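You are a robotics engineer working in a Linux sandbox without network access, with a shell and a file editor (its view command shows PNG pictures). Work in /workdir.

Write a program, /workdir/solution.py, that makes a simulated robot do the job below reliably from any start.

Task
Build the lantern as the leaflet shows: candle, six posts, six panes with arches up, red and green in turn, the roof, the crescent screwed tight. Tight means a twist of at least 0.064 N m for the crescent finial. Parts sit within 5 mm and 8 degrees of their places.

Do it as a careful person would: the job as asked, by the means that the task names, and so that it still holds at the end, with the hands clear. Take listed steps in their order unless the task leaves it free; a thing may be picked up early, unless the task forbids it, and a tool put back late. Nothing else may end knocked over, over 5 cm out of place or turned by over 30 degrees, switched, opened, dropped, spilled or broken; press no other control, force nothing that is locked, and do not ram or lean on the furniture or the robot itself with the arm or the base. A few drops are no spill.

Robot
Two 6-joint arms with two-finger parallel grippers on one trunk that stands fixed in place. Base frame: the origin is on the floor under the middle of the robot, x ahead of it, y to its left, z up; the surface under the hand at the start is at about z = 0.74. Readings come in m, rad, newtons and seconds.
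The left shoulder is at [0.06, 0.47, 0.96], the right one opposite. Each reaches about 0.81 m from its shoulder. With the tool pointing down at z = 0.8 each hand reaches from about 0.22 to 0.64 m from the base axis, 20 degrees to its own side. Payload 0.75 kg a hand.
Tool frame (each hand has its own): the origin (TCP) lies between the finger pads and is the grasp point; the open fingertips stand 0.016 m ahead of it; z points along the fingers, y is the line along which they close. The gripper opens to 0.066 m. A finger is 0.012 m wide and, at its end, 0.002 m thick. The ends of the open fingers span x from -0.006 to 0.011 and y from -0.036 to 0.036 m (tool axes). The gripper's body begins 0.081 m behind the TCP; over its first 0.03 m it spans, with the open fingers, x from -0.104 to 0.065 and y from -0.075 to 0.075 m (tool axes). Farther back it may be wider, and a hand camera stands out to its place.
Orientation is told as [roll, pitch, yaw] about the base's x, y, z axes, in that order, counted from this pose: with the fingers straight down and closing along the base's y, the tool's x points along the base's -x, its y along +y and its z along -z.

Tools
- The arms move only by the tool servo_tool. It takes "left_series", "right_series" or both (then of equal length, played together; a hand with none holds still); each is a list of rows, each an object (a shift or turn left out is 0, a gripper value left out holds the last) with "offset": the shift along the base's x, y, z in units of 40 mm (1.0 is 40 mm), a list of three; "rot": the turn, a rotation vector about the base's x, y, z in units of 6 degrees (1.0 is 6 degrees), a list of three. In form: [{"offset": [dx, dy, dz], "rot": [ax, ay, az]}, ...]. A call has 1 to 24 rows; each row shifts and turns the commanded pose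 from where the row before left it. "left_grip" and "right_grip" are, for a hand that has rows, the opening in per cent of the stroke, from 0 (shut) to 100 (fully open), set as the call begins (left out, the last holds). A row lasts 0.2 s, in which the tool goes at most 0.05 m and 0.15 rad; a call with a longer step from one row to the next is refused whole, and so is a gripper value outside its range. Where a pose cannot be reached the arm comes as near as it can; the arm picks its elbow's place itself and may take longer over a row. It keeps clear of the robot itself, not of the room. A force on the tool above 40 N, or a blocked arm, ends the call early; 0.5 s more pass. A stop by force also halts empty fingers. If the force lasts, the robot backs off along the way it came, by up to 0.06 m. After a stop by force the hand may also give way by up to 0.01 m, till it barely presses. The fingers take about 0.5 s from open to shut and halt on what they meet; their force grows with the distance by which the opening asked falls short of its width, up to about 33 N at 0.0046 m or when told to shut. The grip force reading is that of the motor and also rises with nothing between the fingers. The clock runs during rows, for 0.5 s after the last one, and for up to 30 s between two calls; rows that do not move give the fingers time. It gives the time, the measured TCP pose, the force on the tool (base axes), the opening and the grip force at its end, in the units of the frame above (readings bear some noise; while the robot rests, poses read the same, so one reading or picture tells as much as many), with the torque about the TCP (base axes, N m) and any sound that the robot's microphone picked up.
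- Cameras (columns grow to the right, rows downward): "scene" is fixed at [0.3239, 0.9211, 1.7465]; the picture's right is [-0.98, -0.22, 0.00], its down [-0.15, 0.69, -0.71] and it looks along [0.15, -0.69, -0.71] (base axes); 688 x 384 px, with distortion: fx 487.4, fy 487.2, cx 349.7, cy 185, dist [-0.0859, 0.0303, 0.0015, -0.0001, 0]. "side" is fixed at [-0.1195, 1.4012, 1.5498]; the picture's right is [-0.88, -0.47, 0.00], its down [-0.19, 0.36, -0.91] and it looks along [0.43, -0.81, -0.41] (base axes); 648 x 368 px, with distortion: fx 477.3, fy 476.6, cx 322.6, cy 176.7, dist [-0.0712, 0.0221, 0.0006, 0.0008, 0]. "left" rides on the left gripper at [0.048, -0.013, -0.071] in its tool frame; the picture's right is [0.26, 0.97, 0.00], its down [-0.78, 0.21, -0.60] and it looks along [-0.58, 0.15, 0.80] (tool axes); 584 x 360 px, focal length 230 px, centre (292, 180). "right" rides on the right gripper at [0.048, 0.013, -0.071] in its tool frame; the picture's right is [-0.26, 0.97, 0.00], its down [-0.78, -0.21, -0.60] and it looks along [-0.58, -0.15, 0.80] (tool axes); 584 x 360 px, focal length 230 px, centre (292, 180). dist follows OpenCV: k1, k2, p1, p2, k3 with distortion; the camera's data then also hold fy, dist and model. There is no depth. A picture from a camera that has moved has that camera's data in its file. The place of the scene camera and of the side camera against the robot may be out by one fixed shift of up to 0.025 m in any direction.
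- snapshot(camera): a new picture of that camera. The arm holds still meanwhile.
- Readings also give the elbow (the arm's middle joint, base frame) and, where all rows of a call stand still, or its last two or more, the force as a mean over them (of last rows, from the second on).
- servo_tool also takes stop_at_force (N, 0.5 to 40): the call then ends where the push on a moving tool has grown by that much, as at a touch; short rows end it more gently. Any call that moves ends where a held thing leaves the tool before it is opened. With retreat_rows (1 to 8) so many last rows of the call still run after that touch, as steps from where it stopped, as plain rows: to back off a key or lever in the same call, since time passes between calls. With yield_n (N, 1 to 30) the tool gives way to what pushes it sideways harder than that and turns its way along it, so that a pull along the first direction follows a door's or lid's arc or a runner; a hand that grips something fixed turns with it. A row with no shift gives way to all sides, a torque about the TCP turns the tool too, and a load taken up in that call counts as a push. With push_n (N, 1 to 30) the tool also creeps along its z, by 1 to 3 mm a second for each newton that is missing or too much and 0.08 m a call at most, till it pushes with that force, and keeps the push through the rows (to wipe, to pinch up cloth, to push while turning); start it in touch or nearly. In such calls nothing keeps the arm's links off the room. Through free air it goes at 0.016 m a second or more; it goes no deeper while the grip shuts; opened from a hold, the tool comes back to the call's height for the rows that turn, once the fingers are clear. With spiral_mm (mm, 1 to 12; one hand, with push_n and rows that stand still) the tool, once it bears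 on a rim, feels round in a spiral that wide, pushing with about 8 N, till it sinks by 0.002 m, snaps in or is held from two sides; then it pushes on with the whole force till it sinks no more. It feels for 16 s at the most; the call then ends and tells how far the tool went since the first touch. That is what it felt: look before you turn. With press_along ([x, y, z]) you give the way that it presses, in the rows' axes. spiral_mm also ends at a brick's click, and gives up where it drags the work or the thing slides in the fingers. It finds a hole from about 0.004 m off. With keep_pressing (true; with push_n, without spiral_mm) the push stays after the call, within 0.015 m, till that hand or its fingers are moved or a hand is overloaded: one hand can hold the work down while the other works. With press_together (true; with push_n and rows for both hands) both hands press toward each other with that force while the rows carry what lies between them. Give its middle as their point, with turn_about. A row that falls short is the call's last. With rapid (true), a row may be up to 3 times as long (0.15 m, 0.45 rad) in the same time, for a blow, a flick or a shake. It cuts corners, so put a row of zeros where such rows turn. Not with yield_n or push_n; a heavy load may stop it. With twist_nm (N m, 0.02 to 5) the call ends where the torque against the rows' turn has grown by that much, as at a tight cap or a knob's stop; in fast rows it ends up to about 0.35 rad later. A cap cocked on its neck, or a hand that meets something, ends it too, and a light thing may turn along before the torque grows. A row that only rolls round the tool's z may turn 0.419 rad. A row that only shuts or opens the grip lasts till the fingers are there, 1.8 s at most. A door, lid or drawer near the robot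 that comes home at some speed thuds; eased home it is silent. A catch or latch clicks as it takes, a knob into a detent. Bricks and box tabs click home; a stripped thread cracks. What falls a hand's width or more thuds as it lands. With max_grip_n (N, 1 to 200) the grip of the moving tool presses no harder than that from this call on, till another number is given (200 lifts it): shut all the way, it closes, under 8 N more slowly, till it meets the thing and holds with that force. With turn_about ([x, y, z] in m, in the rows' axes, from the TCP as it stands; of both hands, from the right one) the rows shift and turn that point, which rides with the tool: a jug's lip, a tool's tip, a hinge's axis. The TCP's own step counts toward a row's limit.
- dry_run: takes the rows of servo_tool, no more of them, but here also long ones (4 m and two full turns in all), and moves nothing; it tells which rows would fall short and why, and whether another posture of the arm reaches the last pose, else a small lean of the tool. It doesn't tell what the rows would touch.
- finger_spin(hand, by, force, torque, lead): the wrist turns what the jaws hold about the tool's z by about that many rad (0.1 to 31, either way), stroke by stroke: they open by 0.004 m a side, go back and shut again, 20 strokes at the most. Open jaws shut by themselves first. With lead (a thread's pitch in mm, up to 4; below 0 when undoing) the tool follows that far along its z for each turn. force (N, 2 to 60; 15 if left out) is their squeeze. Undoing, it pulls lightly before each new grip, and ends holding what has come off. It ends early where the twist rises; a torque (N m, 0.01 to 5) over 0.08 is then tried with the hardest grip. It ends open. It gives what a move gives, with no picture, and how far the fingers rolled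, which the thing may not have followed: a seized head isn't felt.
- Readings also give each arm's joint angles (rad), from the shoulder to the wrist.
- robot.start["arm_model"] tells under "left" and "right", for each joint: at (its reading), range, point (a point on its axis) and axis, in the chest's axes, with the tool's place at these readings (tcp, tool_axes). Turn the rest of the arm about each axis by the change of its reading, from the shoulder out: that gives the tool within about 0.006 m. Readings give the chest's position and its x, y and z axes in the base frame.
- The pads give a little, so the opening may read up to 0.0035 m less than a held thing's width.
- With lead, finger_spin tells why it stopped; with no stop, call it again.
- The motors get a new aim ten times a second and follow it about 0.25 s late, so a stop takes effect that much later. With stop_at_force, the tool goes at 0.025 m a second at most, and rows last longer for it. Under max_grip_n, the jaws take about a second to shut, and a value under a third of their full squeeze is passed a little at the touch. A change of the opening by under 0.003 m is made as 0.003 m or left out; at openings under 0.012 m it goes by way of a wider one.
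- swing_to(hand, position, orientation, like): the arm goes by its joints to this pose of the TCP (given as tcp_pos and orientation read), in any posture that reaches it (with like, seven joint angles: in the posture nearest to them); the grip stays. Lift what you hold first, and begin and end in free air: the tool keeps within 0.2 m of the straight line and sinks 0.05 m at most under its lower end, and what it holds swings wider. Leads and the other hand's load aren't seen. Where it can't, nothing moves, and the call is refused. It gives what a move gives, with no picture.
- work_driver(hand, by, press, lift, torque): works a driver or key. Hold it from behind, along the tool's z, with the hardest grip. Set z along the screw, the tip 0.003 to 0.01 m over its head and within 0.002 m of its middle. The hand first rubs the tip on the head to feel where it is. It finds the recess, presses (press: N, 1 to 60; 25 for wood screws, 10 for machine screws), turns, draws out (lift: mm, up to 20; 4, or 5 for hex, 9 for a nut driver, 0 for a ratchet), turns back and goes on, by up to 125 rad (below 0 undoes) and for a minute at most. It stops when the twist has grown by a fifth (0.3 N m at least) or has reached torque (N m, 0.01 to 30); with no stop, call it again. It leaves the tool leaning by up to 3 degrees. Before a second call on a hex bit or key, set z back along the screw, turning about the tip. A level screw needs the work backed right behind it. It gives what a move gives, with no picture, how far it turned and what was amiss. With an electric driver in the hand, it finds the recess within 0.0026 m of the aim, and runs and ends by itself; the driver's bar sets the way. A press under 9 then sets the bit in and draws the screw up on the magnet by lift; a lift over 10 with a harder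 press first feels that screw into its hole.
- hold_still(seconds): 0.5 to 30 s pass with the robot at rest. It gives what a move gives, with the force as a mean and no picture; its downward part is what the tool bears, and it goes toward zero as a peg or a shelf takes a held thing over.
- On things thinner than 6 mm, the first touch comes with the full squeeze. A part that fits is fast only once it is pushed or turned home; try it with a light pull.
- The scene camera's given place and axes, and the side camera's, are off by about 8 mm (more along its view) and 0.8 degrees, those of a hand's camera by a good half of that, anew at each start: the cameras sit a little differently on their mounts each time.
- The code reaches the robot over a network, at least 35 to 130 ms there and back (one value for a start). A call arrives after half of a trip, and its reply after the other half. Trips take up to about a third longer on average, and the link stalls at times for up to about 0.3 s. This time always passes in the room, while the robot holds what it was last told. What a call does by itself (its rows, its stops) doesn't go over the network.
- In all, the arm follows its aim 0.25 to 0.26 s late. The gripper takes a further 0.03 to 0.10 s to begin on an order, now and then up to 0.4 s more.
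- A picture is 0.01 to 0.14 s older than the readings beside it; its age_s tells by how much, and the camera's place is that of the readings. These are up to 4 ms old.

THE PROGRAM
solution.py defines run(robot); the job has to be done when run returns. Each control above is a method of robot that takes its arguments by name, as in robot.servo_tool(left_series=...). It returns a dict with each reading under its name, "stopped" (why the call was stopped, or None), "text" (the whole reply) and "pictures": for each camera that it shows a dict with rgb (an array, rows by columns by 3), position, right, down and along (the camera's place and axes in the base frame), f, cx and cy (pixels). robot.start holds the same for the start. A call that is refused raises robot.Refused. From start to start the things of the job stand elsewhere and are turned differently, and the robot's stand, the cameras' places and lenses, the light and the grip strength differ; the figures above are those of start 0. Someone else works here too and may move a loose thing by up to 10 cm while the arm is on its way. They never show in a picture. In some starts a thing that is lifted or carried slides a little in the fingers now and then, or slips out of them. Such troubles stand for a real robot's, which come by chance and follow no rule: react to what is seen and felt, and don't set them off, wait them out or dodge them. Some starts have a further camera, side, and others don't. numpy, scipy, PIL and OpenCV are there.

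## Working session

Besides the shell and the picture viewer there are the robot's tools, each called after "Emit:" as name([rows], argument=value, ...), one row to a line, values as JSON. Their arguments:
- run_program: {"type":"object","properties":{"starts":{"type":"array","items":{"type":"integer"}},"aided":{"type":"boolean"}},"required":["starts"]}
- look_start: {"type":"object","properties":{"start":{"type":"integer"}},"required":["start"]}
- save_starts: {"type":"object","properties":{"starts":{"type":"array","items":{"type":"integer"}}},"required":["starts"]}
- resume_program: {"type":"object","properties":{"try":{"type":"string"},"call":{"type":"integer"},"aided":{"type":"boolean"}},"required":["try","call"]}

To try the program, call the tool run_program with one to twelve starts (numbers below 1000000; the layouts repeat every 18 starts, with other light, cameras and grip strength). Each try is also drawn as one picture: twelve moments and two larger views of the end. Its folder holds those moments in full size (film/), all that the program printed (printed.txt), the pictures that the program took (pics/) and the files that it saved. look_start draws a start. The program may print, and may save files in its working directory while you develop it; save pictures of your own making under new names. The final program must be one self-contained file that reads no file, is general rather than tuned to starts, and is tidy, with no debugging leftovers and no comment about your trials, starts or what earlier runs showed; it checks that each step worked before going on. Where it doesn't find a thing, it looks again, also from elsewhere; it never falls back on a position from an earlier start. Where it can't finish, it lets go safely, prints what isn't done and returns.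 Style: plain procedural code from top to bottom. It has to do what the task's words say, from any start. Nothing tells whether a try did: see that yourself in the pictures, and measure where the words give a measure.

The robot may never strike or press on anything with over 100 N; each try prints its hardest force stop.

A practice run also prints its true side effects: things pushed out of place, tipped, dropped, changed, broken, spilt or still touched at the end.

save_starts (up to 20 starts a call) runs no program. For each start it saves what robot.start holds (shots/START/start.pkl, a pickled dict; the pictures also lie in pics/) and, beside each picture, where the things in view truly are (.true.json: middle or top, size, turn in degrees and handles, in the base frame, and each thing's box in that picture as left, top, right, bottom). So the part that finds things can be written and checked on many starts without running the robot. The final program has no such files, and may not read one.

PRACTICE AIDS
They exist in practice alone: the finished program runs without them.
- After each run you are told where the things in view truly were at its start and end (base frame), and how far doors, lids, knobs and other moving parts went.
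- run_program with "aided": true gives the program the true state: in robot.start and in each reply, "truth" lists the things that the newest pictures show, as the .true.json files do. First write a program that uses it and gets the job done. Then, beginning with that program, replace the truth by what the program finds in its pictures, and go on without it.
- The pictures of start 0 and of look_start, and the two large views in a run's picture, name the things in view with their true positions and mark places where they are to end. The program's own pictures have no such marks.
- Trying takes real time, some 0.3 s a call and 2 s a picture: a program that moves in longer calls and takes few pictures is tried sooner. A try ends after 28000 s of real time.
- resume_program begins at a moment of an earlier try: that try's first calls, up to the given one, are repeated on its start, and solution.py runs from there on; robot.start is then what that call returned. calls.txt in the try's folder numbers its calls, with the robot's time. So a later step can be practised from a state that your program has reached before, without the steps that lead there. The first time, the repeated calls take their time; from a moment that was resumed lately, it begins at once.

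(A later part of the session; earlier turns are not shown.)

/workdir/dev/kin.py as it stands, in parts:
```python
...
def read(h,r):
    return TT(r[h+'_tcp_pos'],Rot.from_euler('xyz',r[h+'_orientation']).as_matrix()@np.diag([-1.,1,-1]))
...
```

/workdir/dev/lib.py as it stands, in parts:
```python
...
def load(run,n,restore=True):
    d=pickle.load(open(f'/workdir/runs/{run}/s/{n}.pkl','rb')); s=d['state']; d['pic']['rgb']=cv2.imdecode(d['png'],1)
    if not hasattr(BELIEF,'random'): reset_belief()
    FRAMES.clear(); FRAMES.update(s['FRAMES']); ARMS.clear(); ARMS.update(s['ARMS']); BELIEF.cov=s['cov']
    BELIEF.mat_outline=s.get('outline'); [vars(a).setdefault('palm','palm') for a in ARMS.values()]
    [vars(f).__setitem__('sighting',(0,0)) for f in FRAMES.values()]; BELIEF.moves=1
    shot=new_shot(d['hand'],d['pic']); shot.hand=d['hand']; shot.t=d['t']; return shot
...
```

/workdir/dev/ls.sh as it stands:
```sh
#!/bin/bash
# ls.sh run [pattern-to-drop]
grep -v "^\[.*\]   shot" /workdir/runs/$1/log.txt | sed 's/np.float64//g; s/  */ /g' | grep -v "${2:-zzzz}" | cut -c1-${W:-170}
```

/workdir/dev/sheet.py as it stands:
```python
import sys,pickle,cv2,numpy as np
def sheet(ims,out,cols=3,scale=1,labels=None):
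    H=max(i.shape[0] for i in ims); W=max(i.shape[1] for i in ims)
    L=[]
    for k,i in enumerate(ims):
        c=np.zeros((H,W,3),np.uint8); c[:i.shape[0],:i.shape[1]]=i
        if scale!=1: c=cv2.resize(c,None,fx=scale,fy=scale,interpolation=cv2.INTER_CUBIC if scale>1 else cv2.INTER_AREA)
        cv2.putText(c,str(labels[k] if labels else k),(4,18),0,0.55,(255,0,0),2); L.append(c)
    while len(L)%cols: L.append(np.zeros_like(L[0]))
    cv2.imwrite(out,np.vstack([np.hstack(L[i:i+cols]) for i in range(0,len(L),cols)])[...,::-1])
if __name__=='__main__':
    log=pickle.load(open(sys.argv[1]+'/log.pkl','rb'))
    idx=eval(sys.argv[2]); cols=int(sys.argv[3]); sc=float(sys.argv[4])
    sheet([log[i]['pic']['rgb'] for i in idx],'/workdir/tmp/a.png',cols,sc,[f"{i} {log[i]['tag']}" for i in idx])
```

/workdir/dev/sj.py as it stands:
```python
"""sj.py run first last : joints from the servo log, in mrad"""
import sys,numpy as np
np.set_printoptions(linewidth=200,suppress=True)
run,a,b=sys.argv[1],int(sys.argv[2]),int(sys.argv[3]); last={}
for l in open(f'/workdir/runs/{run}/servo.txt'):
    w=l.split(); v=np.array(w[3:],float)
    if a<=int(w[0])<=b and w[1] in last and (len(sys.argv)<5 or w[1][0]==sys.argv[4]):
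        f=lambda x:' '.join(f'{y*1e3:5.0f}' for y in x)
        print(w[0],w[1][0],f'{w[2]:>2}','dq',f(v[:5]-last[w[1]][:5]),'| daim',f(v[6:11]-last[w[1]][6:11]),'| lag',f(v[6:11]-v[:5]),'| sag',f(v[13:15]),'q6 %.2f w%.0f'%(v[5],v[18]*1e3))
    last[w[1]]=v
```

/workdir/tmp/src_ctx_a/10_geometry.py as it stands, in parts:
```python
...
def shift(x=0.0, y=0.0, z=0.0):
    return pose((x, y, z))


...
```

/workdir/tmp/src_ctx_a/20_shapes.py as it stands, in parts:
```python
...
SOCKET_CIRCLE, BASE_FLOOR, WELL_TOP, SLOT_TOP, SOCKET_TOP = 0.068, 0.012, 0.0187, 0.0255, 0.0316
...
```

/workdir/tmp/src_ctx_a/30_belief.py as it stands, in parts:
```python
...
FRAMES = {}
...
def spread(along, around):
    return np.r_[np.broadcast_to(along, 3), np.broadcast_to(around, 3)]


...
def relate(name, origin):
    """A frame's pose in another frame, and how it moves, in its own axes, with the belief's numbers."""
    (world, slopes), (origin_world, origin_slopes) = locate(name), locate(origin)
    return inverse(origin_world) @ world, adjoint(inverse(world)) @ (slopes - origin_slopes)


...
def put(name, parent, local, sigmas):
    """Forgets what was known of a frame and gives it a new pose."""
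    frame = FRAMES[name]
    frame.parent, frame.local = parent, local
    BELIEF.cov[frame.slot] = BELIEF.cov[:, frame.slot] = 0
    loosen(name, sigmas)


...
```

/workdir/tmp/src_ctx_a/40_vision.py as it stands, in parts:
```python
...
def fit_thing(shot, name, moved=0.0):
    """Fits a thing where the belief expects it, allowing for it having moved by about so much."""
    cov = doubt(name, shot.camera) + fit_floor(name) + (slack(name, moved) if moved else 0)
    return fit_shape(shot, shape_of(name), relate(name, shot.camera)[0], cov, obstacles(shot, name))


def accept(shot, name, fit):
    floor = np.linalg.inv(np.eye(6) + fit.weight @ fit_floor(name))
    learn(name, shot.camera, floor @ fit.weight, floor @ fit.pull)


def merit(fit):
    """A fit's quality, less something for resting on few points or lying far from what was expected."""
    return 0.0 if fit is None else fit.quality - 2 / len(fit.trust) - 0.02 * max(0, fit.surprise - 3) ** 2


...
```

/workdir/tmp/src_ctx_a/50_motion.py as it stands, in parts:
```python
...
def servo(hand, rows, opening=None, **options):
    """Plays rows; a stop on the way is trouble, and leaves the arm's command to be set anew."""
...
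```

View /workdir/runs/039_start204/film.png

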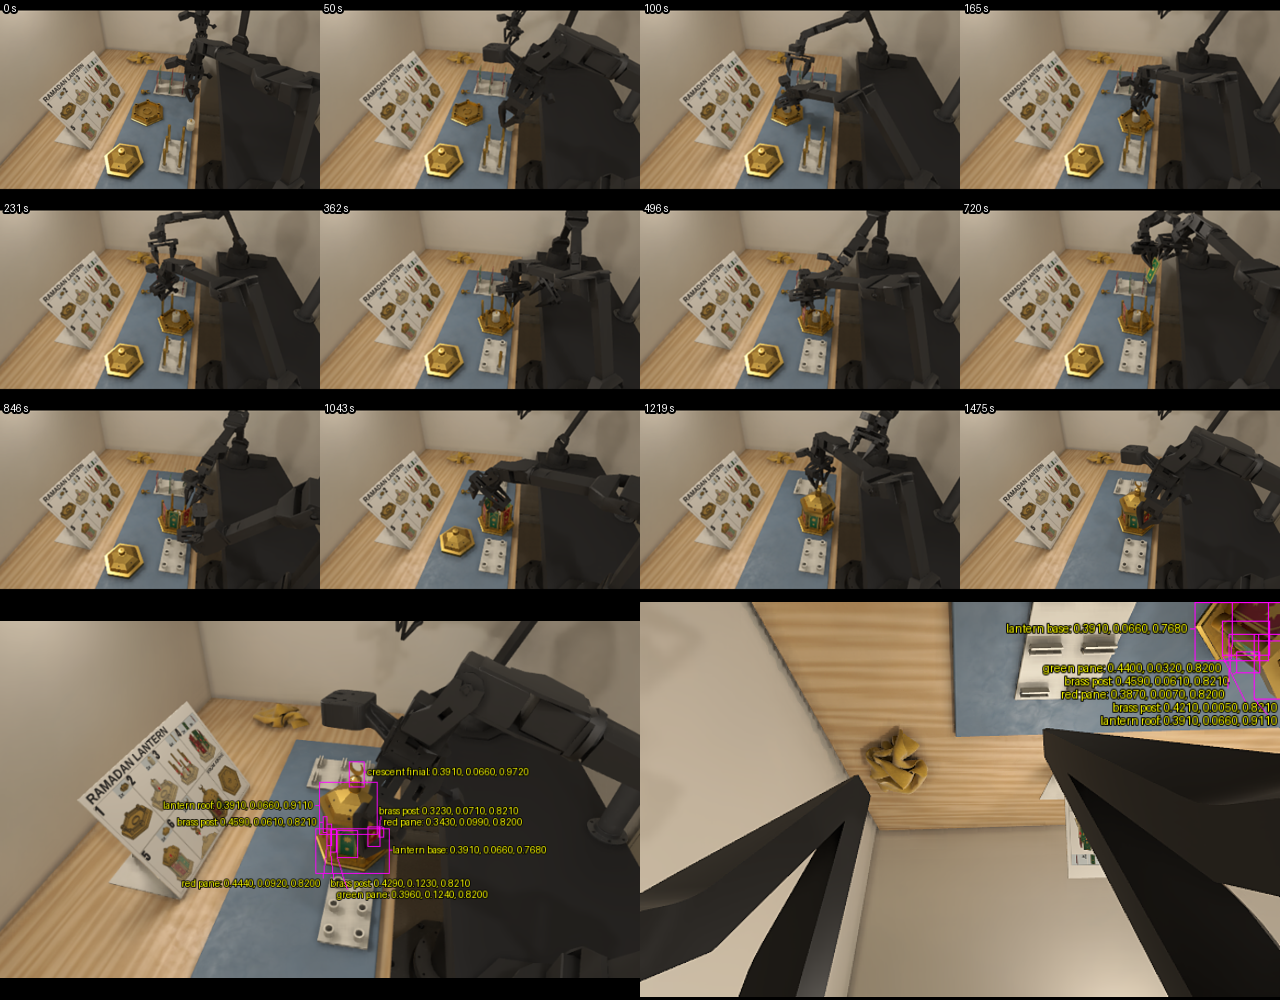

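```bash
cd /workdir; W=150 dev/ls.sh 039_start204 "TRUTH\|endings" | awk -F'[][ ]+' '$2>560 && $2<700' | head -75; grep -h "STOPPED" -B3 runs/03[0-8]*/log.txt | grep -v shot | cut -c1-120 | head -30
```

```text
[ 579.2 c464] hover pane 1 [ 2.95 -8.1 16.54]
[ 582.7 c467] feel 0 [ 2.64 -7.46 15.38] [ 2.63 -6.8 15.03]
[ 585.7 c470] feel 1 [ 2.33 -7.88 15.07] [-0.33 -6.9 14.35]
[ 588.9 c473] feel 2 [ 0.3 -6.62 14.51] [ 0.07 -5.66 14.37]
[ 592.1 c476] feel 3 [ 1.33 -5.49 14.68] [-0.42 -5.21 14.61]
[ 595.4 c479] feel 4 [ 0.85 -4.39 14.59] [-2.23 1.86 14.09]
[ 598.4 c482] feel 5 [ 1.09 2.86 13.71] [-1.21 1.99 13.49]
[ 601.6 c485] feel 6 [-1.23 0.86 13.37] [-2.86 0.18 13.03]
[ 604.9 c488] feel 7 [-0.46 -0.04 13.29] [-2.33 1.84 12.97]
[ 604.9 c490] seen [-1.11 1.2 13.29]
[ 623.7 c510] hover pane 1 [ 2.61 -7.47 16.19]
[ 627.1 c513] feel 0 [ 2.98 -6.99 15.57] [ 3.18 -6.76 14.92]
[ 630.3 c516] feel 0 [ 1.6 -7.79 14.69] [ 3.26 -6.24 13.4 ]
[ 633.3 c519] feel 1 [ 3.1 -6.98 13.28] [ 0.9 -6.24 12.87]
[ 636.3 c522] feel 1 [ 2.3 -5.44 12.73] [ 2.11 -4.69 11.8 ]
[ 639.3 c525] feel 1 [ 2.19 -4.51 10.63] [ 2.16 -4.15 10.2 ]
[ 640.5 c526] down [-2.51 -3.45 7.25] [19.2, 14.7, 10.9]
[ 640.5 c528] seen [-2.46 -4.21 7.1 ]
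[ 643.4 c530] TROUBLE install the red pane does not go into its seat
[ 648.8 c535] insert pane 1 left [-0.71 0.53 1.49 -0.27 0.78 0.46]
[ 667.6 c556] hover pane 1 [ 0.11 0.13 17.46]
[ 669.0 c557] feel 0 [ 0.11 0.13 17.46] [-0.8 0.46 15.59]
[ 672.0 c560] feel 0 [-0.77 -0.33 15.39] [-0.36 -0.17 14.21]
[ 673.0 c561] feel 0 [-0.36 -0.17 14.21] [-1.43 -0.77 12.93]
[ 676.0 c564] feel 1 [-0.61 -0.44 12.59] [-0.2 -0.23 12.18]
[ 678.0 c566] feel 1 [ 0.64 -0.11 10.67] [ 0.49 0.24 10.54]
[ 679.2 c567] down [0.7 0.7 1.8] [3.5, -2.4, 4.2]
[ 679.2 c569] seen [0.91 0.53 1.8 ]
[ 683.5 c574] seat pane 1 [ 0.69 0.25 -0.24 1.01 -3.12 -3.42]
[ 683.5 c574] seat pane 1 [ 0.69 0.25 -0.24 1.01 -3.12 -3.42]
[ 690.4 c576] pick pane 2 right lean 0.98 [-20.32 0. 68.95] [0.05 0.74 1.57 1.2 1.12 0.94]
[ 123.2 c64] at grip base [-0.19 -0.72  0.48 -0.98 -5.62 -1.48]
[ 124.1 c65] gripped 9.2 9.3
[ 125.3 c67] STOPPED servo_tool stopped in row 17 (left hand): the held thing left the tool; the commanded pose is now t
--
[ 129.4 c70] at grip base [-0.03 -0.02 -0.23  1.34  0.63  5.07]
[ 130.4 c71] gripped 9.5 9.3
[ 131.6 c73] STOPPED servo_tool stopped in row 11 (left hand): the held thing left the tool; the commanded pose is now t
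--
[ 173.2 c98] at grip base [-0.03  0.31 -2.18 -3.62 -3.59  0.37]
[ 174.2 c99] gripped 9.5 9.3
[ 175.6 c101] STOPPED servo_tool stopped in row 15 (left hand): the held thing left the tool; the commanded pose is now 
--
[ 162.9 c84] at grip base [-0.32  0.36  0.66  5.52 -2.42 -1.61]
[ 163.9 c85] gripped 9.4 9.3
[ 165.6 c87] STOPPED servo_tool stopped in row 14 (left hand): the held thing left the tool; the commanded pose is now t
--
[ 189.0 c120] drawn [-10.98  -4.17   1.69] [-10.98  -4.17   1.69] [22.2, -17.4, -6.8]
[ 190.8 c121] drawn [-5.63 -3.7  -3.34] [-16.6   -7.87  -1.65] [21.0, -10.7, -7.2]
[ 192.5 c122] drawn [-4.94  2.42 -7.08] [-21.55  -5.45  -8.73] [22.7, -10.4, -4.4]
[ 192.5 c123] STOPPED servo_tool stopped in row 5 (left hand): the held thing left the tool; the commanded pose is now t
--
[ 254.2 c163] base at [np.float64(0.505), np.float64(0.648)]
[ 254.2 c164] moved [  -0.27   -1.99   -0.12 -133.16   78.4 ] [-3.5, 11.9, 1.6] true [ 2. -4.  3.] 10
[ 259.6 c166] STOPPED servo_tool stopped in row 1 (left hand): the force on the tool changed by as much as was asked; th
--
[  69.9 c35] at grip candle [-1.61 -0.29  0.9   3.54  3.3   1.84]
[  71.3 c36] gripped 36.6 37.4
[  72.9 c39] STOPPED servo_tool stopped in row 6 (left hand): the held thing left the tool; the commanded pose is now th
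```

```bash
cd /workdir; awk -F'[][ ]+' '$2>540 && $2<580' runs/039_start204/log.txt | cut -c1-120; python3 dev/sj.py 039_start204 446 464 l; awk '$1>=446 && $1<=464 && $2=="left"{print $1,$(NF-2),$(NF-1),$NF}' runs/039_start204/servo.txt | tr '\n' ';'; awk '$1>=264 && $1<=271 {print $1,$(NF-3),$(NF-2),$(NF-1),$NF}' runs/039_start207/servo.txt
```

```text
[ 541.0 c424]   feel 2 [ 1.8  -5.29 14.98] [ 1.71 -4.93 14.72]
[ 544.2 c427]   feel 3 [ 1.37 -5.22 14.89] [ 1.07 -4.96 14.73]
[ 547.5 c430]   feel 4 [ 2.12 -5.65 15.21] [ 1.67 -5.06 14.88]
[ 550.7 c433]   feel 5 [ 2.03 -5.81 15.12] [ 1.93 -5.18 14.85]
[ 554.1 c436]   feel 6 [ 1.81 -6.31 15.21] [-0.09 -5.36 14.66]
[ 557.5 c439]   feel 7 [ 2.53 -5.12 15.17] [ 0.99 -3.47 14.52]
[ 557.5 c440]   shot 116 left base 0.77/169/s2.7
[ 557.5 c440]   shot 116 left pane 1 0.61/27/s0.8
[ 557.5 c441]   shot 117 right base 0.79/208/s0.5
[ 557.5 c441]   shot 117 right pane 1 0.91/143/s0.8
[ 557.5 c441]   seen [ 2.31 -4.53 14.74]
[ 565.1 c448]   shot 118 left base 0.78/143/s1.4
[ 565.1 c448]   shot 118 left pane 1 0.72/40/s1.6
[ 565.1 c449]   shot 119 right base 0.80/196/s0.5
[ 565.1 c449]   shot 119 right pane 1 0.91/139/s2.2
[ 579.2 c463]   shot 120 left base 0.76/154/s0.9
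[ 579.2 c463]   shot 120 left pane 1 0.88/19/s0.4
[ 579.2 c464]   shot 121 right base 0.80/209/s0.4
[ 579.2 c464]   shot 121 right pane 1 0.91/143/s0.4
[ 579.2 c464] hover pane 1 [ 2.95 -8.1  16.54]
446 l  3 dq     6    -0     6   -19    -7 | daim    21   -35     4    -9    -8 | lag   -31   -56     6   -32   -12 | sag    -9     1 q6 0.49 w2
447 l  2 dq     1    -2     3    -2    -4 | daim    15    -1     0    11    -3 | lag   -17   -55     3   -19   -11 | sag   -10     0 q6 0.49 w2
450 l  2 dq     5    -5     0   -13     3 | daim    23     0     0    -2    10 | lag     0   -50     3    -7    -4 | sag   -10     0 q6 0.48 w2
451 l  2 dq    13    -3     1   -12     4 | daim    15     0     0   -13     4 | lag     3   -47     2    -9    -4 | sag   -10     0 q6 0.47 w2
452 l  2 dq    13     1    -2   -14     3 | daim    12     0     0   -12     2 | lag     2   -48     4    -6    -5 | sag   -10     0 q6 0.46 w2
453 l  3 dq   -25    14   -10    54    -3 | daim   -28    53   -22    53     2 | lag    -2    -9    -8    -7    -1 | sag   -10     0 q6 0.47 w2
454 l  2 dq     8     5    -4     2     9 | daim     8     6    -2    11     3 | lag    -1    -7    -6     2    -6 | sag    -3    -2 q6 0.49 w2
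455 l  2 dq    -1     2    -2     9    -5 | daim    -6     2    13     9   -10 | lag    -5    -8     9     2   -12 | sag    -1    -0 q6 0.48 w2
456 l  2 dq    -4     4     8     4   -11 | daim    -3     4     9    -1   -11 | lag    -4    -8    10    -2   -12 | sag    -1     3 q6 0.48 w2
457 l  2 dq     0    -2     7     2    -3 | daim    -5   -42     8     0    -4 | lag    -9   -48    12    -4   -13 | sag    -1     4 q6 0.47 w2
458 l  2 dq    -1    -2     3     2    -4 | daim    -4    -1     1     0    -1 | lag   -11   -47    10    -6   -10 | sag    -2     5 q6 0.47 w2
459 l  2 dq    -0    -1     1     2    -1 | daim    -3     0   -13    -2     9 | lag   -14   -46    -4    -9    -0 | sag    -1     4 q6 0.48 w2
460 l  3 dq    -2    -6    10     7    -4 | daim   -15    -7    24     1   -11 | lag   -28   -47     9   -15    -8 | sag    -1     2 q6 0.46 w2
461 l  3 dq    -2    -4     7    -0    -8 | daim   -11     0     1    -1     0 | lag   -37   -43     3   -17     0 | sag    -1     3 q6 0.47 w2
462 l  2 dq    -1     3    -2    -2     2 | daim   -10    39   -17    -7     5 | lag   -46    -7   -12   -22     3 | sag    -1    -2 q6 0.47 w2
446 17.3 0.3 -5.0;447 13.0 -2.9 -5.0;450 9.0 -6.7 -3.8;451 2.3 -2.6 -5.1;452 6.7 -6.5 -4.0;453 -11.4 9.5 -2.2;454 -11.4 8.6 -1.8;455 1.9 -0.7 2.4;456 4.4 -1.8 4.7;457 14.9 -8.4 -2.9;458 14.7 -7.9 -1.4;459 8.9 -1.7 -5.4;460 18.9 -4.8 -2.4;461 15.8 -0.2 -4.2;462 -1.2 18.6 0.1;265 0.0277 1.2 0.1 5.9
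266 0.0277 1.3 0.3 5.1
267 0.0106 0.9 0.5 7.9
269 0.0 2.8 -2.1 -0.7
270 0.0 1.9 -2.1 -1.1
271 0.0 2.8 -0.7 -1.4
```

```bash
cd /workdir; awk -F'[][ ]+' '$2>478 && $2<538' runs/039_start204/log.txt | cut -c1-120; cat dev/show.py; python3 dev/show.py 039_start204 114:base,"pane 1" 115:base,"pane 1" 120:base,"pane 1" 121:base,"pane 1"
```

```text
[ 481.0 c364]   feel 0 [ 2.91 -6.36 15.5 ] [ 2.09 -6.   14.6 ]
[ 484.1 c367]   feel 1 [ 2.1  -7.85 14.71] [ 1.52 -7.48 14.74]
[ 487.3 c370]   feel 2 [ 2.22 -7.76 14.87] [ 0.46 -7.34 14.56]
[ 490.5 c373]   feel 3 [ 1.12 -8.11 14.94] [ 0.94 -7.84 14.71]
[ 494.0 c376]   feel 4 [ 1.02 -8.24 15.01] [ 0.68 -7.34 14.49]
[ 497.4 c379]   feel 5 [ 3.06 -7.2  14.75] [ 0.72 -6.5  14.17]
[ 500.9 c382]   feel 6 [ 0.35 -7.25 14.46] [-0.43 -7.05 14.25]
[ 504.3 c385]   feel 7 [ 2.2  -6.45 14.52] [ 2.18 -5.81 14.35]
[ 504.3 c386]   shot 110 left base 0.76/169/s2.9
[ 504.3 c386]   shot 110 left pane 1 0.70/18/s0.4
[ 504.3 c387]   shot 111 right base 0.80/210/s1.8
[ 504.3 c387]   shot 111 right pane 1 0.91/166/s2.0
[ 504.3 c387]   seen [ 0.95 -6.37 14.68]
[ 511.4 c394]   shot 112 left base 0.77/141/s0.4
[ 511.4 c394]   shot 112 left pane 1 0.71/40/s1.4
[ 511.4 c395]   shot 113 right base 0.80/191/s0.6
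[ 511.4 c395]   shot 113 right pane 1 0.89/144/s1.4
[ 528.2 c411]   shot 114 left base 0.76/150/s0.8
[ 528.2 c411]   shot 114 left pane 1 0.84/20/s1.0
[ 528.2 c412]   shot 115 right base 0.80/200/s0.8
[ 528.2 c412]   shot 115 right pane 1 0.90/145/s2.6
[ 528.2 c412] hover pane 1 [ 2.7  -7.39 17.53]
[ 531.6 c415]   feel 0 [ 3.06 -7.94 17.09] [ 2.14 -5.1  16.  ]
[ 534.6 c418]   feel 0 [ 2.29 -5.08 15.93] [ 1.84 -3.66 14.68]
[ 537.6 c421]   feel 1 [ 1.75 -4.49 14.76] [ 1.96 -4.53 14.68]
"""show.py run n:name,name ... -> /tmp/s.png ; fits anew from the saved belief"""
exec(open('/workdir/dev/lib.py').read())
run=sys.argv[1]; ims=[]; N=int(os.environ.get('N',420))
for a in sys.argv[2:]:
    n,_,names=a.partition(':'); shot=load(run,int(n)); raw=names.endswith('!'); names=names.rstrip('!')
    if not names: ims.append(square(shot.rgb,N)); continue
    fits=[fit_thing(shot,k) for k in names.split(',')]; print(n,[None if f is None else (round(f.quality,2),len(f.trust),round(f.surprise,1),(f.step*1e3).round(1)) for f in fits])
    u=np.vstack([f.edges.pixels for f in fits if f is not None]+[np.zeros((0,2))])
    if not len(u): ims.append(square(shot.rgb,N)); continue
    c=(u.min(0)+u.max(0))/2; r=(u.max(0)-u.min(0)).max()/2+12; box=np.r_[np.maximum(c-r,0),np.minimum(c+r,shot.size)]
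    ims.append(drawfit(shot,[] if raw else fits,N,box))
k=max(1,1300//N); H=[max(i.shape[0] for i in ims[j:j+k]) for j in range(0,len(ims),k)]; out=np.zeros((sum(H),N*min(k,len(ims))+2,3),np.uint8)
for i,im in enumerate(ims): y=sum(H[:i//k]); out[y:y+im.shape[0],i%k*N:i%k*N+im.shape[1]]=im
cv2.imwrite('/tmp/s.png',out[...,::-1])
114 [(np.float64(0.76), 150, np.float64(0.8), array([ 0.1, -0.1,  0.2, -1.3,  1. , -1.1])), (np.float64(0.84), 21, np.float64(1.0), array([ 0. , -0.6, -0.1, -5.5,  0.1,  2.3]))]
115 [(np.float64(0.8), 200, np.float64(0.8), array([ 0.3,  0.1,  0.1,  0.5, -1.1,  0.4])), (np.float64(0.91), 144, np.float64(2.4), array([ 1. , -1. ,  0.3, -7.8, -7. ,  0.8]))]
120 [(np.float64(0.76), 154, np.float64(0.9), array([-0.1, -0.3,  0.3, -1.1,  1.2,  0.4])), (np.float64(0.88), 19, np.float64(0.4), array([ 0. , -0.1,  0. , -0.3, -0.4, -1.8]))]
121 [(np.float64(0.8), 209, np.float64(0.4), array([ 0. ,  0.1,  0. , -0.2, -0.4,  0.4])), (np.float64(0.91), 143, np.float64(0.4), array([0.1, 0.1, 0.1, 0.5, 0.4, 0.4]))]
```

View /tmp/s.png

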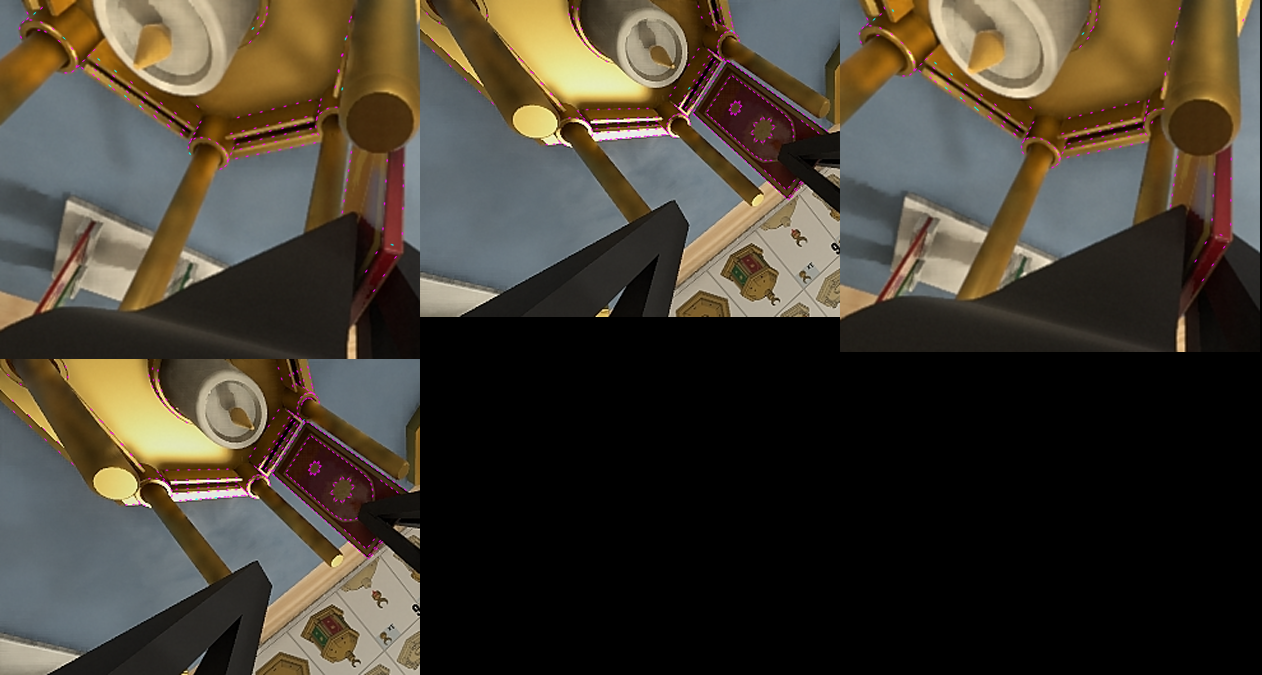

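```bash
cd /workdir; awk -F'[][ ]+' '$2>425 && $2<481' runs/039_start204/log.txt | cut -c1-120; grep -h "hover pane" runs/039*/log.txt | awk -F'[][ ]+' '{x=$(NF-3);y=$(NF-2); if (x*x+y*y>4) print}' | wc -l; grep -h "hover pane" runs/039*/log.txt | wc -l; grep "hover p" runs/039*/log.txt | awk -F'[][ ]+' '{x=$(NF-3);y=$(NF-2); if (x*x+y*y>4) print}' | cut -c10-
```

```text
[ 435.9 c326]   shot 100 left pane 1 0.89/152/s2.1
[ 440.4 c328]   shot 101 left pane 1 0.79/80/s1.1
[ 445.1 c332] at grip pane 1 [ -2.21   0.71  -1.04 -12.51   0.28  -0.07]
[ 446.1 c333] gripped 1.8 3.0
[ 448.9 c336]   shot 102 left pane 1 0.78/56/s0.7
[ 448.9 c337]   shot 103 right pane 1 0.88/75/s1.8
[ 452.9 c338] insert pane 1 left [-0.7   0.5   1.56 -0.32  0.7   0.52]
[ 456.4 c340]   shot 104 left base 0.77/164/s1.2
[ 456.4 c340]   shot 104 left pane 1 0.84/55/s0.5
[ 461.6 c342]   shot 105 right base 0.80/197/s1.1
[ 461.6 c342]   shot 105 right pane 1 0.92/145/s1.2
[ 464.1 c345]   shot 106 left base 0.79/130/s1.2
[ 464.1 c345]   shot 106 left pane 1 0.86/48/s0.4
[ 464.1 c346]   shot 107 right base 0.79/197/s1.0
[ 464.1 c346]   shot 107 right pane 1 0.91/145/s1.2
[ 477.6 c360]   shot 108 left base 0.77/149/s1.4
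[ 477.6 c360]   shot 108 left pane 1 0.79/17/s1.6
[ 477.6 c361]   shot 109 right base 0.79/191/s1.1
[ 477.6 c361]   shot 109 right pane 1 0.91/143/s1.5
[ 477.6 c361] hover pane 1 [ 2.94 -6.61 16.75]
6
75
start198/log.txt:[ 808.1 c627] hover pane 0 [ 0.1   2.2  19.13]
start204/log.txt:[ 477.6 c361] hover pane 1 [ 2.94 -6.61 16.75]
start204/log.txt:[ 528.2 c412] hover pane 1 [ 2.7  -7.39 17.53]
start204/log.txt:[ 579.2 c464] hover pane 1 [ 2.95 -8.1  16.54]
start204/log.txt:[ 623.7 c510] hover pane 1 [ 2.61 -7.47 16.19]
start205/log.txt:[ 694.9 c554] hover pane 1 [-1.26  2.76 18.78]
```

```bash
cd /workdir; python3 dev/sj.py 039_start204 343 360 l;  python3 - <<'EOF'
import numpy as np,glob
np.set_printoptions(linewidth=200,suppress=True,precision=1)
for f in sorted(glob.glob('/workdir/runs/039*/servo.txt')):
    for h in ('left','right'):
        S=np.array([l.split()[15:21] for l in open(f) if l.split()[1]==h],float)*1e3
        print(f[-18:-10],h[0],'med',np.median(S,0),'p5',np.percentile(S,2,axis=0),'p95',np.percentile(S,98,axis=0))
EOF
```

```text
343 l  3 dq   -31   -14    32     6   -18 | daim   -38   -53    38    12   -23 | lag    -2   -44     8    -3   -10 | sag     1    -2 q6 0.51 w2
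344 l  2 dq    -9     9    23    -3   -36 | daim    -7    47    21    -8   -29 | lag    -0    -6     6    -9    -3 | sag     1    -0 q6 0.51 w2
347 l  2 dq    -2     3     4    -0     5 | daim    -1     0     0     0    11 | lag     1    -9     2    -8     3 | sag     0    -0 q6 0.51 w2
348 l  2 dq     1     3    -1    -9     2 | daim     0     0     0     0   -12 | lag    -1   -12     3     1   -11 | sag     0    -0 q6 0.52 w2
349 l  2 dq     3     1     0     2   -10 | daim     7     0     0    -4    -1 | lag     4   -13     3    -5    -2 | sag     0    -0 q6 0.52 w2
350 l  2 dq    -1    -1     9    -2    -3 | daim    -9   -33    11     4    -9 | lag    -4   -46     5     1    -9 | sag     0    -0 q6 0.52 w2
351 l  2 dq    -5    -1     0     7    -3 | daim    -3     0     0     4    -3 | lag    -2   -45     5    -2    -9 | sag    -0    -1 q6 0.51 w2
352 l  2 dq     0    -0    22   -10   -26 | daim    -1    42     6    -8   -11 | lag    -3    -3   -12    -1     6 | sag    -0    -1 q6 0.52 w2
353 l  2 dq    -1     6   -25     8    25 | daim    -1     3   -26    10    18 | lag    -3    -6   -12     1    -2 | sag     3   -14 q6 0.51 w2
354 l  2 dq    -3    -6     8     2   -12 | daim    -6   -44    25     0   -19 | lag    -6   -43     4    -1    -9 | sag     1    -8 q6 0.51 w2
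355 l  2 dq    -1    -4     9    -3   -10 | daim    -2     0     5     0    -2 | lag    -8   -39    -0     2    -2 | sag     2    -3 q6 0.51 w2
356 l  2 dq    -1     1    -1     5     0 | daim    -1    39   -15    -1    11 | lag    -8    -0   -14    -3     9 | sag     2    -6 q6 0.51 w2
357 l  2 dq    -1    -3     6     5     0 | daim   -14   -42    23     0   -10 | lag   -21   -40     3    -8    -1 | sag     6    -8 q6 0.49 w2
358 l  2 dq    -2    -2     6     1    -4 | daim   -10     0     4     2    -2 | lag   -29   -37     1    -7     1 | sag     6    -4 q6 0.49 w2
359 l  2 dq    -2     2    -0     5     2 | daim    -9    39     0    -3     7 | lag   -36    -0     2   -15     5 | sag     6    -4 q6 0.49 w2
start198 l med [  1.4   2.9 -13.1  -1.    4.4   1.4] p5 [-21.4  -8.5 -26.9  -9.   -5.  -24. ] p95 [ 4.2 12.6  1.5  3.5 14.8  6.8]
start198 r med [-1.1  0.4 -7.4  0.6 -1.3 -2.1] p5 [ -3.8  -2.9 -16.5  -8.1  -9.9  -8.5] p95 [ 2.6 10.3  1.5 11.7  6.8  7.9]
start199 l med [ 0.   1.9 -4.5  0.4  2.9 -1.9] p5 [ -5.9  -5.  -16.1  -6.8  -7.3 -12.4] p95 [ 3.1 23.6  3.5  8.7 12.1  7.4]
start199 r med [  2.2   4.2 -12.2   1.2   1.4   1.4] p5 [ -2.9  -0.9 -19.4  -7.5  -6.7  -5.7] p95 [ 8.5 10.6 -1.1  7.6  9.4 12.7]
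start200 l med [ -0.9   5.7 -12.9  -0.1   4.3   0. ] p5 [-37.1   1.1 -26.6 -22.3  -3.9 -13.6] p95 [ 1.2 14.8 -4.9  3.7 14.2  7.1]
start200 r med [-0.3 -1.1 -0.8  0.9 -3.2  0.3] p5 [ -3.7  -6.   -7.9  -4.1 -11.4  -5.4] p95 [2.3 4.  4.9 9.2 6.1 7.7]
start201 l med [-2.   3.  -9.5  3.5  1.2 -3. ] p5 [ -6.   -3.2 -22.   -2.2  -5.1 -11.7] p95 [ 0.8  9.5 -2.5  7.9  8.   2. ]
start201 r med [ 0.1  2.7 -5.3 -0.5 -2.5  0. ] p5 [ -4.9  -4.9 -14.4  -4.8 -10.3 -29. ] p95 [44.1  6.7  5.2 19.2 15.2  5.7]
start202 l med [ -0.3   3.2 -12.5   2.2   5.1   0.4] p5 [-17.8  -4.6 -28.  -14.8  -1.9 -31.3] p95 [ 4.4 13.9  1.7  9.1 13.3 10.1]
start202 r med [ 4.6 -1.6 -7.6 -5.1 -2.3 12.6] p5 [ -0.2 -10.3 -24.7 -17.7 -13.   -4.3] p95 [10.2  9.6  2.4 12.7 17.  22.6]
start203 l med [ 2.   2.4 -8.  -2.2 -0.5  2.4] p5 [-12.1  -4.8 -14.  -13.1  -6.5 -20.5] p95 [ 4.   6.4 -3.   3.3  6.6  9.7]
start203 r med [-1.1  4.  -8.5  1.4 -1.1 -1.9] p5 [ -4.4  -0.4 -14.   -4.8  -7.9  -5. ] p95 [ 1.9  8.3 -1.9  7.9  3.6  5.4]
start204 l med [-0.5  0.3 -2.7 -3.4 -2.9 -0.8] p5 [-90.   -9.1 -11.1 -24.  -10.1 -28.1] p95 [3.  7.8 6.3 2.4 7.1 9.2]
start204 r med [ 0.2  0.6 -4.9 -0.1 -1.1  0.8] p5 [ -3.  -23.  -15.6  -7.6 -16.1  -7.7] p95 [ 3.5  6.3 25.3  6.5  5.5 10. ]
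start205 l med [-0.2  4.  -9.3 -0.1  2.5 -1.7] p5 [ -3.6  -8.3 -24.   -3.1  -6.9 -10.1] p95 [ 4.1 12.2  4.   5.1 13.7  4.8]
start205 r med [ 0.4  3.7 -7.5  1.4  2.3  0.7] p5 [ -9.7  -1.8 -21.9  -4.1  -5.9 -21.9] p95 [44.6 18.7  8.6 21.7 13.2  7.4]
start206 l med [  1.2   5.6 -13.6  -0.9   2.8  -0.8] p5 [ -3.8  -1.1 -25.2  -4.3  -4.9  -5.2] p95 [ 3.8 11.7 -0.9  4.5 10.1  5.8]
start206 r med [-0.3 -0.1 -2.   0.  -2.5  0. ] p5 [ -3.3  -4.6 -10.4  -4.7 -12.1 -22.5] p95 [44.1  4.8  5.7 19.6 15.7  6.5]
start207 l med [-0.2  1.9 -5.7 -1.7  0.3  0. ] p5 [-32.7  -1.9  -9.4 -21.7  -6.9  -9. ] p95 [ 3.2  5.9  1.5  2.9 13.9  6.5]
start207 r med [ -0.3   8.7  -1.5  -0.5 -13.   -2.2] p5 [ -3.7   0.2 -13.4 -20.3 -28.7 -10.8] p95 [ 4.8 14.   7.3  7.6  2.9 15.4]
start208 l med [ 1.6  2.  -7.3 -0.5 -2.4  0.2] p5 [-27.3  -0.1 -13.8 -13.9  -6.5  -4. ] p95 [ 4.3  6.4 -1.5  3.3  6.9 21.9]
start208 r med [ 0.4  4.  -8.3  1.2 -0.3  3. ] p5 [ -2.1  -1.8 -14.7  -3.2  -6.4  -3.7] p95 [ 2.9 13.2 -3.4  5.5  7.3  6.6]
start209 l med [ 0.5 -2.4 -0.4 -1.8 -3.3 -0.1] p5 [-13.4  -8.1  -9.8 -11.9 -15.3 -16. ] p95 [4.6 2.9 9.  6.4 9.4 9.5]
start209 r med [-0.6 -0.1 -3.5  3.2  1.  -0.2] p5 [ -4.7 -29.5 -12.4  -4.8 -10.6  -9.1] p95 [ 3.4  4.1 21.9 10.7  9.8 19.9]
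```

```bash
cd /workdir; cat > dev/c7.py <<'EOF'
exec(open('/workdir/dev/lib.py').read())
run=sys.argv[1]
for n in range(int(sys.argv[2]),int(sys.argv[3])):
    shot=load(run,n)
    if FRAMES['base'].parent!='mat': continue
    fb=fit_thing(shot,'base')
    if merit(fb)<.6: continue
    accept(shot,'base',fb); put('candle','base',shift(z=BASE_FLOOR),spread((.001,.001,.002),(.08,.08,.01)))
    f=fit_thing(shot,'candle')
    if f is None or len(f.trust)<62 or f.quality<.68: continue
    accept(shot,'candle',f); T=relate('candle','base')[0]; print(n,shot.hand[0],round(shot.t),f'{f.quality:.2f}/{len(f.trust)} tilt {np.degrees(np.arccos(T[2,2])):.1f} z {T[2,3]*1e3-12:.1f}',end=' | ')
EOF
python3 dev/c7.py 039_start204 24 214; grep CHECKP runs/039_start204/log.txt
```

```text
24 r 115 0.79/73 tilt 2.3 z 1.7 | 25 l 115 0.69/74 tilt 1.9 z 1.8 | 26 l 118 0.75/74 tilt 1.3 z 2.0 | 30 l 166 0.78/75 tilt 0.2 z 1.3 | 31 l 172 0.78/76 tilt 0.4 z 1.7 | 54 l 255 0.74/75 tilt 0.3 z 1.9 | 55 l 261 0.74/65 tilt 0.5 z 2.1 | 60 l 276 0.77/69 tilt 0.7 z 1.8 | 63 l 280 0.77/73 tilt 0.4 z 1.6 | 67 l 300 0.79/78 tilt 0.2 z 2.3 | 68 r 308 0.79/73 tilt 0.4 z 1.2 | 69 l 310 0.79/78 tilt 0.1 z 2.2 | 70 r 310 0.76/72 tilt 0.7 z 1.1 | 71 l 321 0.74/77 tilt 0.1 z 2.1 | 72 r 321 0.77/72 tilt 1.0 z 1.1 | 73 r 325 0.78/72 tilt 0.4 z 1.3 | 74 l 325 0.79/78 tilt 0.1 z 2.6 | 79 r 352 0.79/72 tilt 1.2 z 1.1 | 83 r 365 0.79/62 tilt 1.0 z 1.0 | 84 r 370 0.78/72 tilt 0.9 z 0.9 | 86 l 375 0.75/74 tilt 2.4 z 1.6 | 90 r 387 0.79/72 tilt 1.4 z 0.9 | 92 r 390 0.79/72 tilt 1.5 z 1.0 | 94 r 401 0.79/72 tilt 1.0 z 0.7 | 95 r 406 0.79/72 tilt 1.3 z 0.9 | 100 l 436 0.79/76 tilt 0.3 z 1.0 | 105 r 462 0.81/62 tilt 0.5 z 1.3 | 109 r 478 0.81/68 tilt 0.6 z 1.6 | 111 r 504 0.81/76 tilt 0.4 z 1.5 | 113 r 511 0.80/66 tilt 0.4 z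 1.6 | 115 r 528 0.80/68 tilt 0.4 z 1.6 | 117 r 558 0.81/76 tilt 0.4 z 1.5 | 119 r 565 0.80/69 tilt 0.3 z 1.3 | 121 r 579 0.80/71 tilt 0.3 z 1.6 | 123 r 605 0.81/75 tilt 0.5 z 1.5 | 125 r 613 0.80/63 tilt 0.3 z 1.5 | 127 r 624 0.81/70 tilt 0.4 z 1.6 | 129 r 640 0.81/75 tilt 0.4 z 1.5 | 149 r 742 0.75/72 tilt 9.0 z 4.1 | 151 r 744 0.76/72 tilt 8.4 z 4.5 | 153 r 757 0.75/72 tilt 8.4 z 4.4 | 155 r 768 0.76/72 tilt 8.8 z 4.4 | 156 r 772 0.76/72 tilt 8.8 z 4.4 | 170 r 846 0.79/62 tilt 8.1 z 4.2 | 200 r 976 0.77/68 tilt 8.2 z 4.0 | 212 r 1011 0.79/69 tilt 5.9 z 2.2 | 213 r 1011 0.78/65 tilt 6.2 z 2.2 | [  52.0 c28] CHECKPOINT survey call 28
[ 115.0 c69] CHECKPOINT candle call 69
[ 165.5 c105] CHECKPOINT base call 105
[ 405.6 c312] CHECKPOINT posts call 312
[1004.5 c840] CHECKPOINT panes call 840
[1088.4 c904] CHECKPOINT roof call 904
[1152.4 c946] CHECKPOINT started call 946
[1446.5 c1162] CHECKPOINT tight call 1162
```

```bash
cd /workdir; W=110 dev/ls.sh 039_start199 "TRUTH\|endings" | awk -F'[][ ]+' '$2>165 && $2<215' | head -32; echo; W=110 dev/ls.sh 039_start205 "TRUTH\|endings" | awk -F'[][ ]+' '$2>660 && $2<770' | head -30; for r in runs/039*; do echo -n "$r: "; grep -E "hover|feel" $r/log.txt | awk '/hover/{if(n)printf "%s%d ",k,n; k=substr($0,index($0,"hover")+6,2); n=0} /feel/{n++} END{print k n}'; done
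```

```text
[ 175.9 c118] hover post 3 [ 0.07 -0.25 24.53]
[ 177.3 c119] feel 0 [ 0.07 -0.25 24.53] [-0.75 -0.56 21.55]
[ 179.3 c121] feel 0 [-0.01 -0.21 21.16] [-0.17 0.11 19.84]
[ 180.3 c122] feel 0 [-0.17 0.11 19.84] [-1.94 1.59 13.63]
[ 181.7 c123] down [ 3.51 -2.64 8.53] [1.5, -0.6, 13.1]
[ 181.7 c125] seen [ 1.08 -1.21 8.36]
[ 186.5 c131] hover post 3 [ 0.44 -0.13 23.52]
[ 187.8 c132] feel 0 [ 0.44 -0.13 23.52] [ 0.26 -0.33 21.3 ]
[ 188.8 c133] feel 1 [ 0.26 -0.33 21.3 ] [ 0.26 -0.42 20.8 ]
[ 191.8 c136] feel 1 [-1.5 0.99 20.18] [ 0.89 -1.3 17.01]
[ 193.5 c137] down [ 4.24 -3.25 8.04] [0.8, -1.8, 12.5]
[ 193.5 c139] seen [ 1.23 -1.63 7.69]
[ 198.1 c145] hover post 3 [ 0.42 -0.57 26.05]
[ 200.5 c147] feel 0 [ 0.01 0.17 25.13] [ 0.07 0.06 21.57]
[ 201.5 c148] feel 1 [ 0.07 0.06 21.57] [ 0.34 -0.03 21.06]
[ 204.4 c151] feel 1 [-1.16 1.47 20.95] [ 0.19 -0.54 17.16]
[ 207.4 c154] feel 1 [-1.32 1.12 15.32] [ 1.34 -1.02 14.09]
[ 208.8 c155] down [ 5.01 -3.33 7.6 ] [1.3, -1.7, 10.8]
[ 208.8 c157] seen [ 1.15 -1.16 7.34]
[ 214.9 c164] hover post 3 [ 0.93 0.04 24.94]

[ 666.0 c529] at grip pane 1 [-0.1 -0.39 -0.3 8.49 -4.14 -0.73]
[ 667.1 c530] gripped 1.8 3.0
[ 668.5 c532] insert pane 1 right [ 1.06 0.6 1.34 -0.06 1.18 1.21]
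[ 694.9 c554] hover pane 1 [-1.26 2.76 18.78]
[ 698.0 c557] feel 1 [-1.9 1.37 18.38] [-2.43 1.45 18.33]
[ 701.0 c560] feel 2 [-2.51 0.88 18.15] [-2.52 -0.27 18.38]
[ 703.8 c563] feel 3 [-2.23 0.14 18.79] [-1.85 0.92 18.19]
[ 706.7 c566] feel 4 [-1.58 1.99 18.48] [-1.44 1.49 18.33]
[ 709.6 c569] feel 5 [-0.35 -1.53 18.71] [-0.83 1.71 18.09]
[ 712.7 c572] feel 6 [-0.71 -0.02 18.45] [-0.58 0.49 18.15]
[ 715.7 c575] feel 7 [-0.27 1.64 17.93] [-0.07 2.32 17.87]
[ 715.7 c577] seen [ 1.19 2.11 16.37]
[ 728.5 c593] hover pane 1 [-1.05 0.5 17.47]
[ 731.7 c596] feel 1 [-0.97 1.14 17.58] [ 0.1 0.47 17.38]
[ 732.7 c597] feel 2 [ 0.1 0.47 17.38] [ 0.04 0.76 17.38]
[ 734.6 c599] feel 3 [ 0.33 -1.2 17.39] [ 0.41 1. 17.36]
[ 735.5 c600] feel 4 [ 0.41 1. 17.36] [ 1.22 3.37 17.24]
[ 738.4 c603] feel 5 [-0.08 -0.3 17.29] [-0.89 3.15 16.54]
[ 741.4 c606] feel 6 [-0.73 -0.3 17.03] [-0.14 2.82 16.89]
[ 744.3 c609] feel 7 [-0.33 0.93 16.79] [-0.26 4.83 16.7 ]
[ 744.3 c611] seen [-0.04 4.51 16.16]
[ 762.6 c633] hover pane 1 [-1.33 0.95 18.98]
[ 765.8 c636] feel 1 [-1.36 1.12 19.02] [-1.34 2.22 18.56]
[ 768.7 c639] feel 2 [-1.89 0.44 18.85] [-1.49 2.09 18.67]
runs/039_start198: ca5 po4 po4 po3 po3 po1 po7 pa3 pa5 pa5 pa5 pa3 pa6 ro4 [ 0
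runs/039_start199: ca5 po3 po3 po4 po3 po3 po7 po7 po7 po2 po4 po3 po3 po3 po3 pa3 pa3 pa7 pa3 pa6 pa3 [-0
runs/039_start200: ca5 po9 po2 po3 po3 po2 po5 po6 pa2 pa3 pa7 pa3 pa2 pa6 pa6 ro3 [ 0
runs/039_start201: ca6 po3 po3 po4 po1 po2 po3 po4 pa4 pa5 pa2 pa4 pa3 pa3 ro2 [-0
runs/039_start202: ca6 po4 po4 po8 po3 po3 po3 pa3 pa5 pa5 pa4 pa3 pa2 ro6 [ 0
runs/039_start203: ca6 po2 po3 po4 po3 po4 po4 pa2 pa4 pa5 pa4 pa3 pa7 ro3 [ 0
runs/039_start204: ca4 po3 po4 po2 po4 po2 po2 pa8 pa9 pa8 pa5 pa5 pa3 pa7 pa3 pa2 pa3 ro3 [ 0
runs/039_start205: ca7 po2 po3 po2 po3 po2 po5 pa4 pa3 pa2 pa4 pa7 pa7 pa8 pa8 pa3 pa5 ro3 [ 0
runs/039_start206: ca6 po8 po3 po4 po2 po3 po4 po3 pa6 pa3 pa4 pa4 pa4 pa4 ro3 [-0
runs/039_start207: ca3 po3 po2 po3 po6 po3
runs/039_start208: ca5 po2 po3 po3 po3 po3 po4 pa4 pa3 pa3 pa4 pa1 pa6 ro3 [ 0
runs/039_start209: ca8 po3 po3 po2 po4 po4 po3 pa3 pa2 pa3 pa4 pa3 pa4 ro2 [ 0
```

```bash
cd /workdir; W=130 dev/ls.sh 039_start205 "TRUTH\|feel" | awk -F'[][ ]+' '($2>645 && $2<670) || ($2>825 && $2<880) || ($2>985 && $2<1040)' | head -40; awk -F'[][ ]+' '$2>740 && $2<745' runs/039_start205/log.txt | grep shot;  grep -h "pick pane" runs/039*/log.txt | awk '{print $(NF-12), $(NF-11),$(NF-10),$(NF-9),$(NF-8),$(NF-7),$(NF-6)}' | head -0
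```

```text
[ 648.4 c514] down [-0.71 -0.76 0.98] [3.2, 2.8, 4.8]
[ 648.4 c516] seen [-0.85 -0.7 0.81]
[ 652.4 c521] seat pane 4 [-0.79 1.06 0.08 6.17 1.63 28.04]
[ 652.4 c521] seat pane 4 [-0.79 1.06 0.08 6.17 1.63 28.04]
[ 652.4 c521] endings pane 1 {'left': [0.15, 0.29, 0.33], 'right': [0.04, 0.05, 0.08]}
[ 656.4 c523] pick pane 1 right lean 0.0 [ 3. 0. 102.] [ 0.5 0.29 1.89 -0.04 0.95 -1.15]
[ 666.0 c529] at grip pane 1 [-0.1 -0.39 -0.3 8.49 -4.14 -0.73]
[ 667.1 c530] gripped 1.8 3.0
[ 668.5 c532] insert pane 1 right [ 1.06 0.6 1.34 -0.06 1.18 1.21]
[ 825.5 c703] seen [-0.47 3.93 18.29]
[ 827.8 c705] TROUBLE install the red pane does not go into its seat
[ 838.9 c711] endings pane 1 {'left': [0.15, 0.3, 0.33], 'right': [0.04, 0.05, 0.08]}
[ 838.9 c711] insert pane 1 right [1. 0.64 1.29 0.08 1.24 1.1 ]
[ 860.0 c731] hover pane 1 [-0.17 0.01 17.01]
[ 865.5 c736] down [1.16 1.37 0.01] [1.8, 2.4, 8.0]
[ 865.5 c738] seen [ 0.85 1.21 -0.01]
[ 869.6 c743] seat pane 1 [ 0.43 -0.57 -0.82 -17.51 2.65 -17.22]
[ 869.6 c743] seat pane 1 [ 0.43 -0.57 -0.82 -17.51 2.65 -17.22]
[ 869.6 c743] endings pane 2 {'left': [0.01, 0.02, 0.1], 'right': [0.02, 0.04, 0.12]}
[ 875.1 c745] pick pane 2 right lean 0.01 [ 3. 0. 102.] [ 0.42 0.48 1.56 -0.04 1.09 -1.22]
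[ 988.2 c834] down [-3.05 -0.81 0.55] [1.1, -1.4, 2.7]
[ 988.2 c836] seen [-3.13 -0.84 0.42]
[ 992.0 c841] seat roof [-2.62 2.3 -0.62 0.12 -1.85 -0.97]
[ 992.0 c841] seat roof [-2.62 2.3 -0.62 0.12 -1.85 -0.97]
[ 992.0 c841] CHECKPOINT roof call 841
[ 996.8 c843] TROUBLE start_thread no grip on the crescent is within reach
[1005.8 c850] TROUBLE start_thread no grip on the crescent is within reach
[1012.0 c855] TROUBLE start_thread no grip on the crescent is within reach
[1015.1 c859] pick crescent right lean 0.53 [ 6.18 10.7 7.6 ] [0.7 0.69 1.64 0.65 0.91 2.43]
[1026.4 c864] at grip crescent [-0.06 -0.84 -1.45 -1.01 -0.1 -6.79]
[1027.4 c865] gripped 26.1 26.4
[1029.0 c867] handover crescent [ 0. 0. 41.] [ 0.59 0.46 1.46 1.21 1.28 -2. ] [-1.03 0.38 1.23 0.04 0.92 1.12]
[ 744.3 c610]   shot 167 right base 0.73/142/s0.8
[ 744.3 c610]   shot 167 right pane 1 0.70/33/s2.9
[ 744.3 c611]   shot 168 left base 0.72/108/s1.7
[ 744.3 c611]   shot 168 left pane 1 0.70/32/s2.5
```

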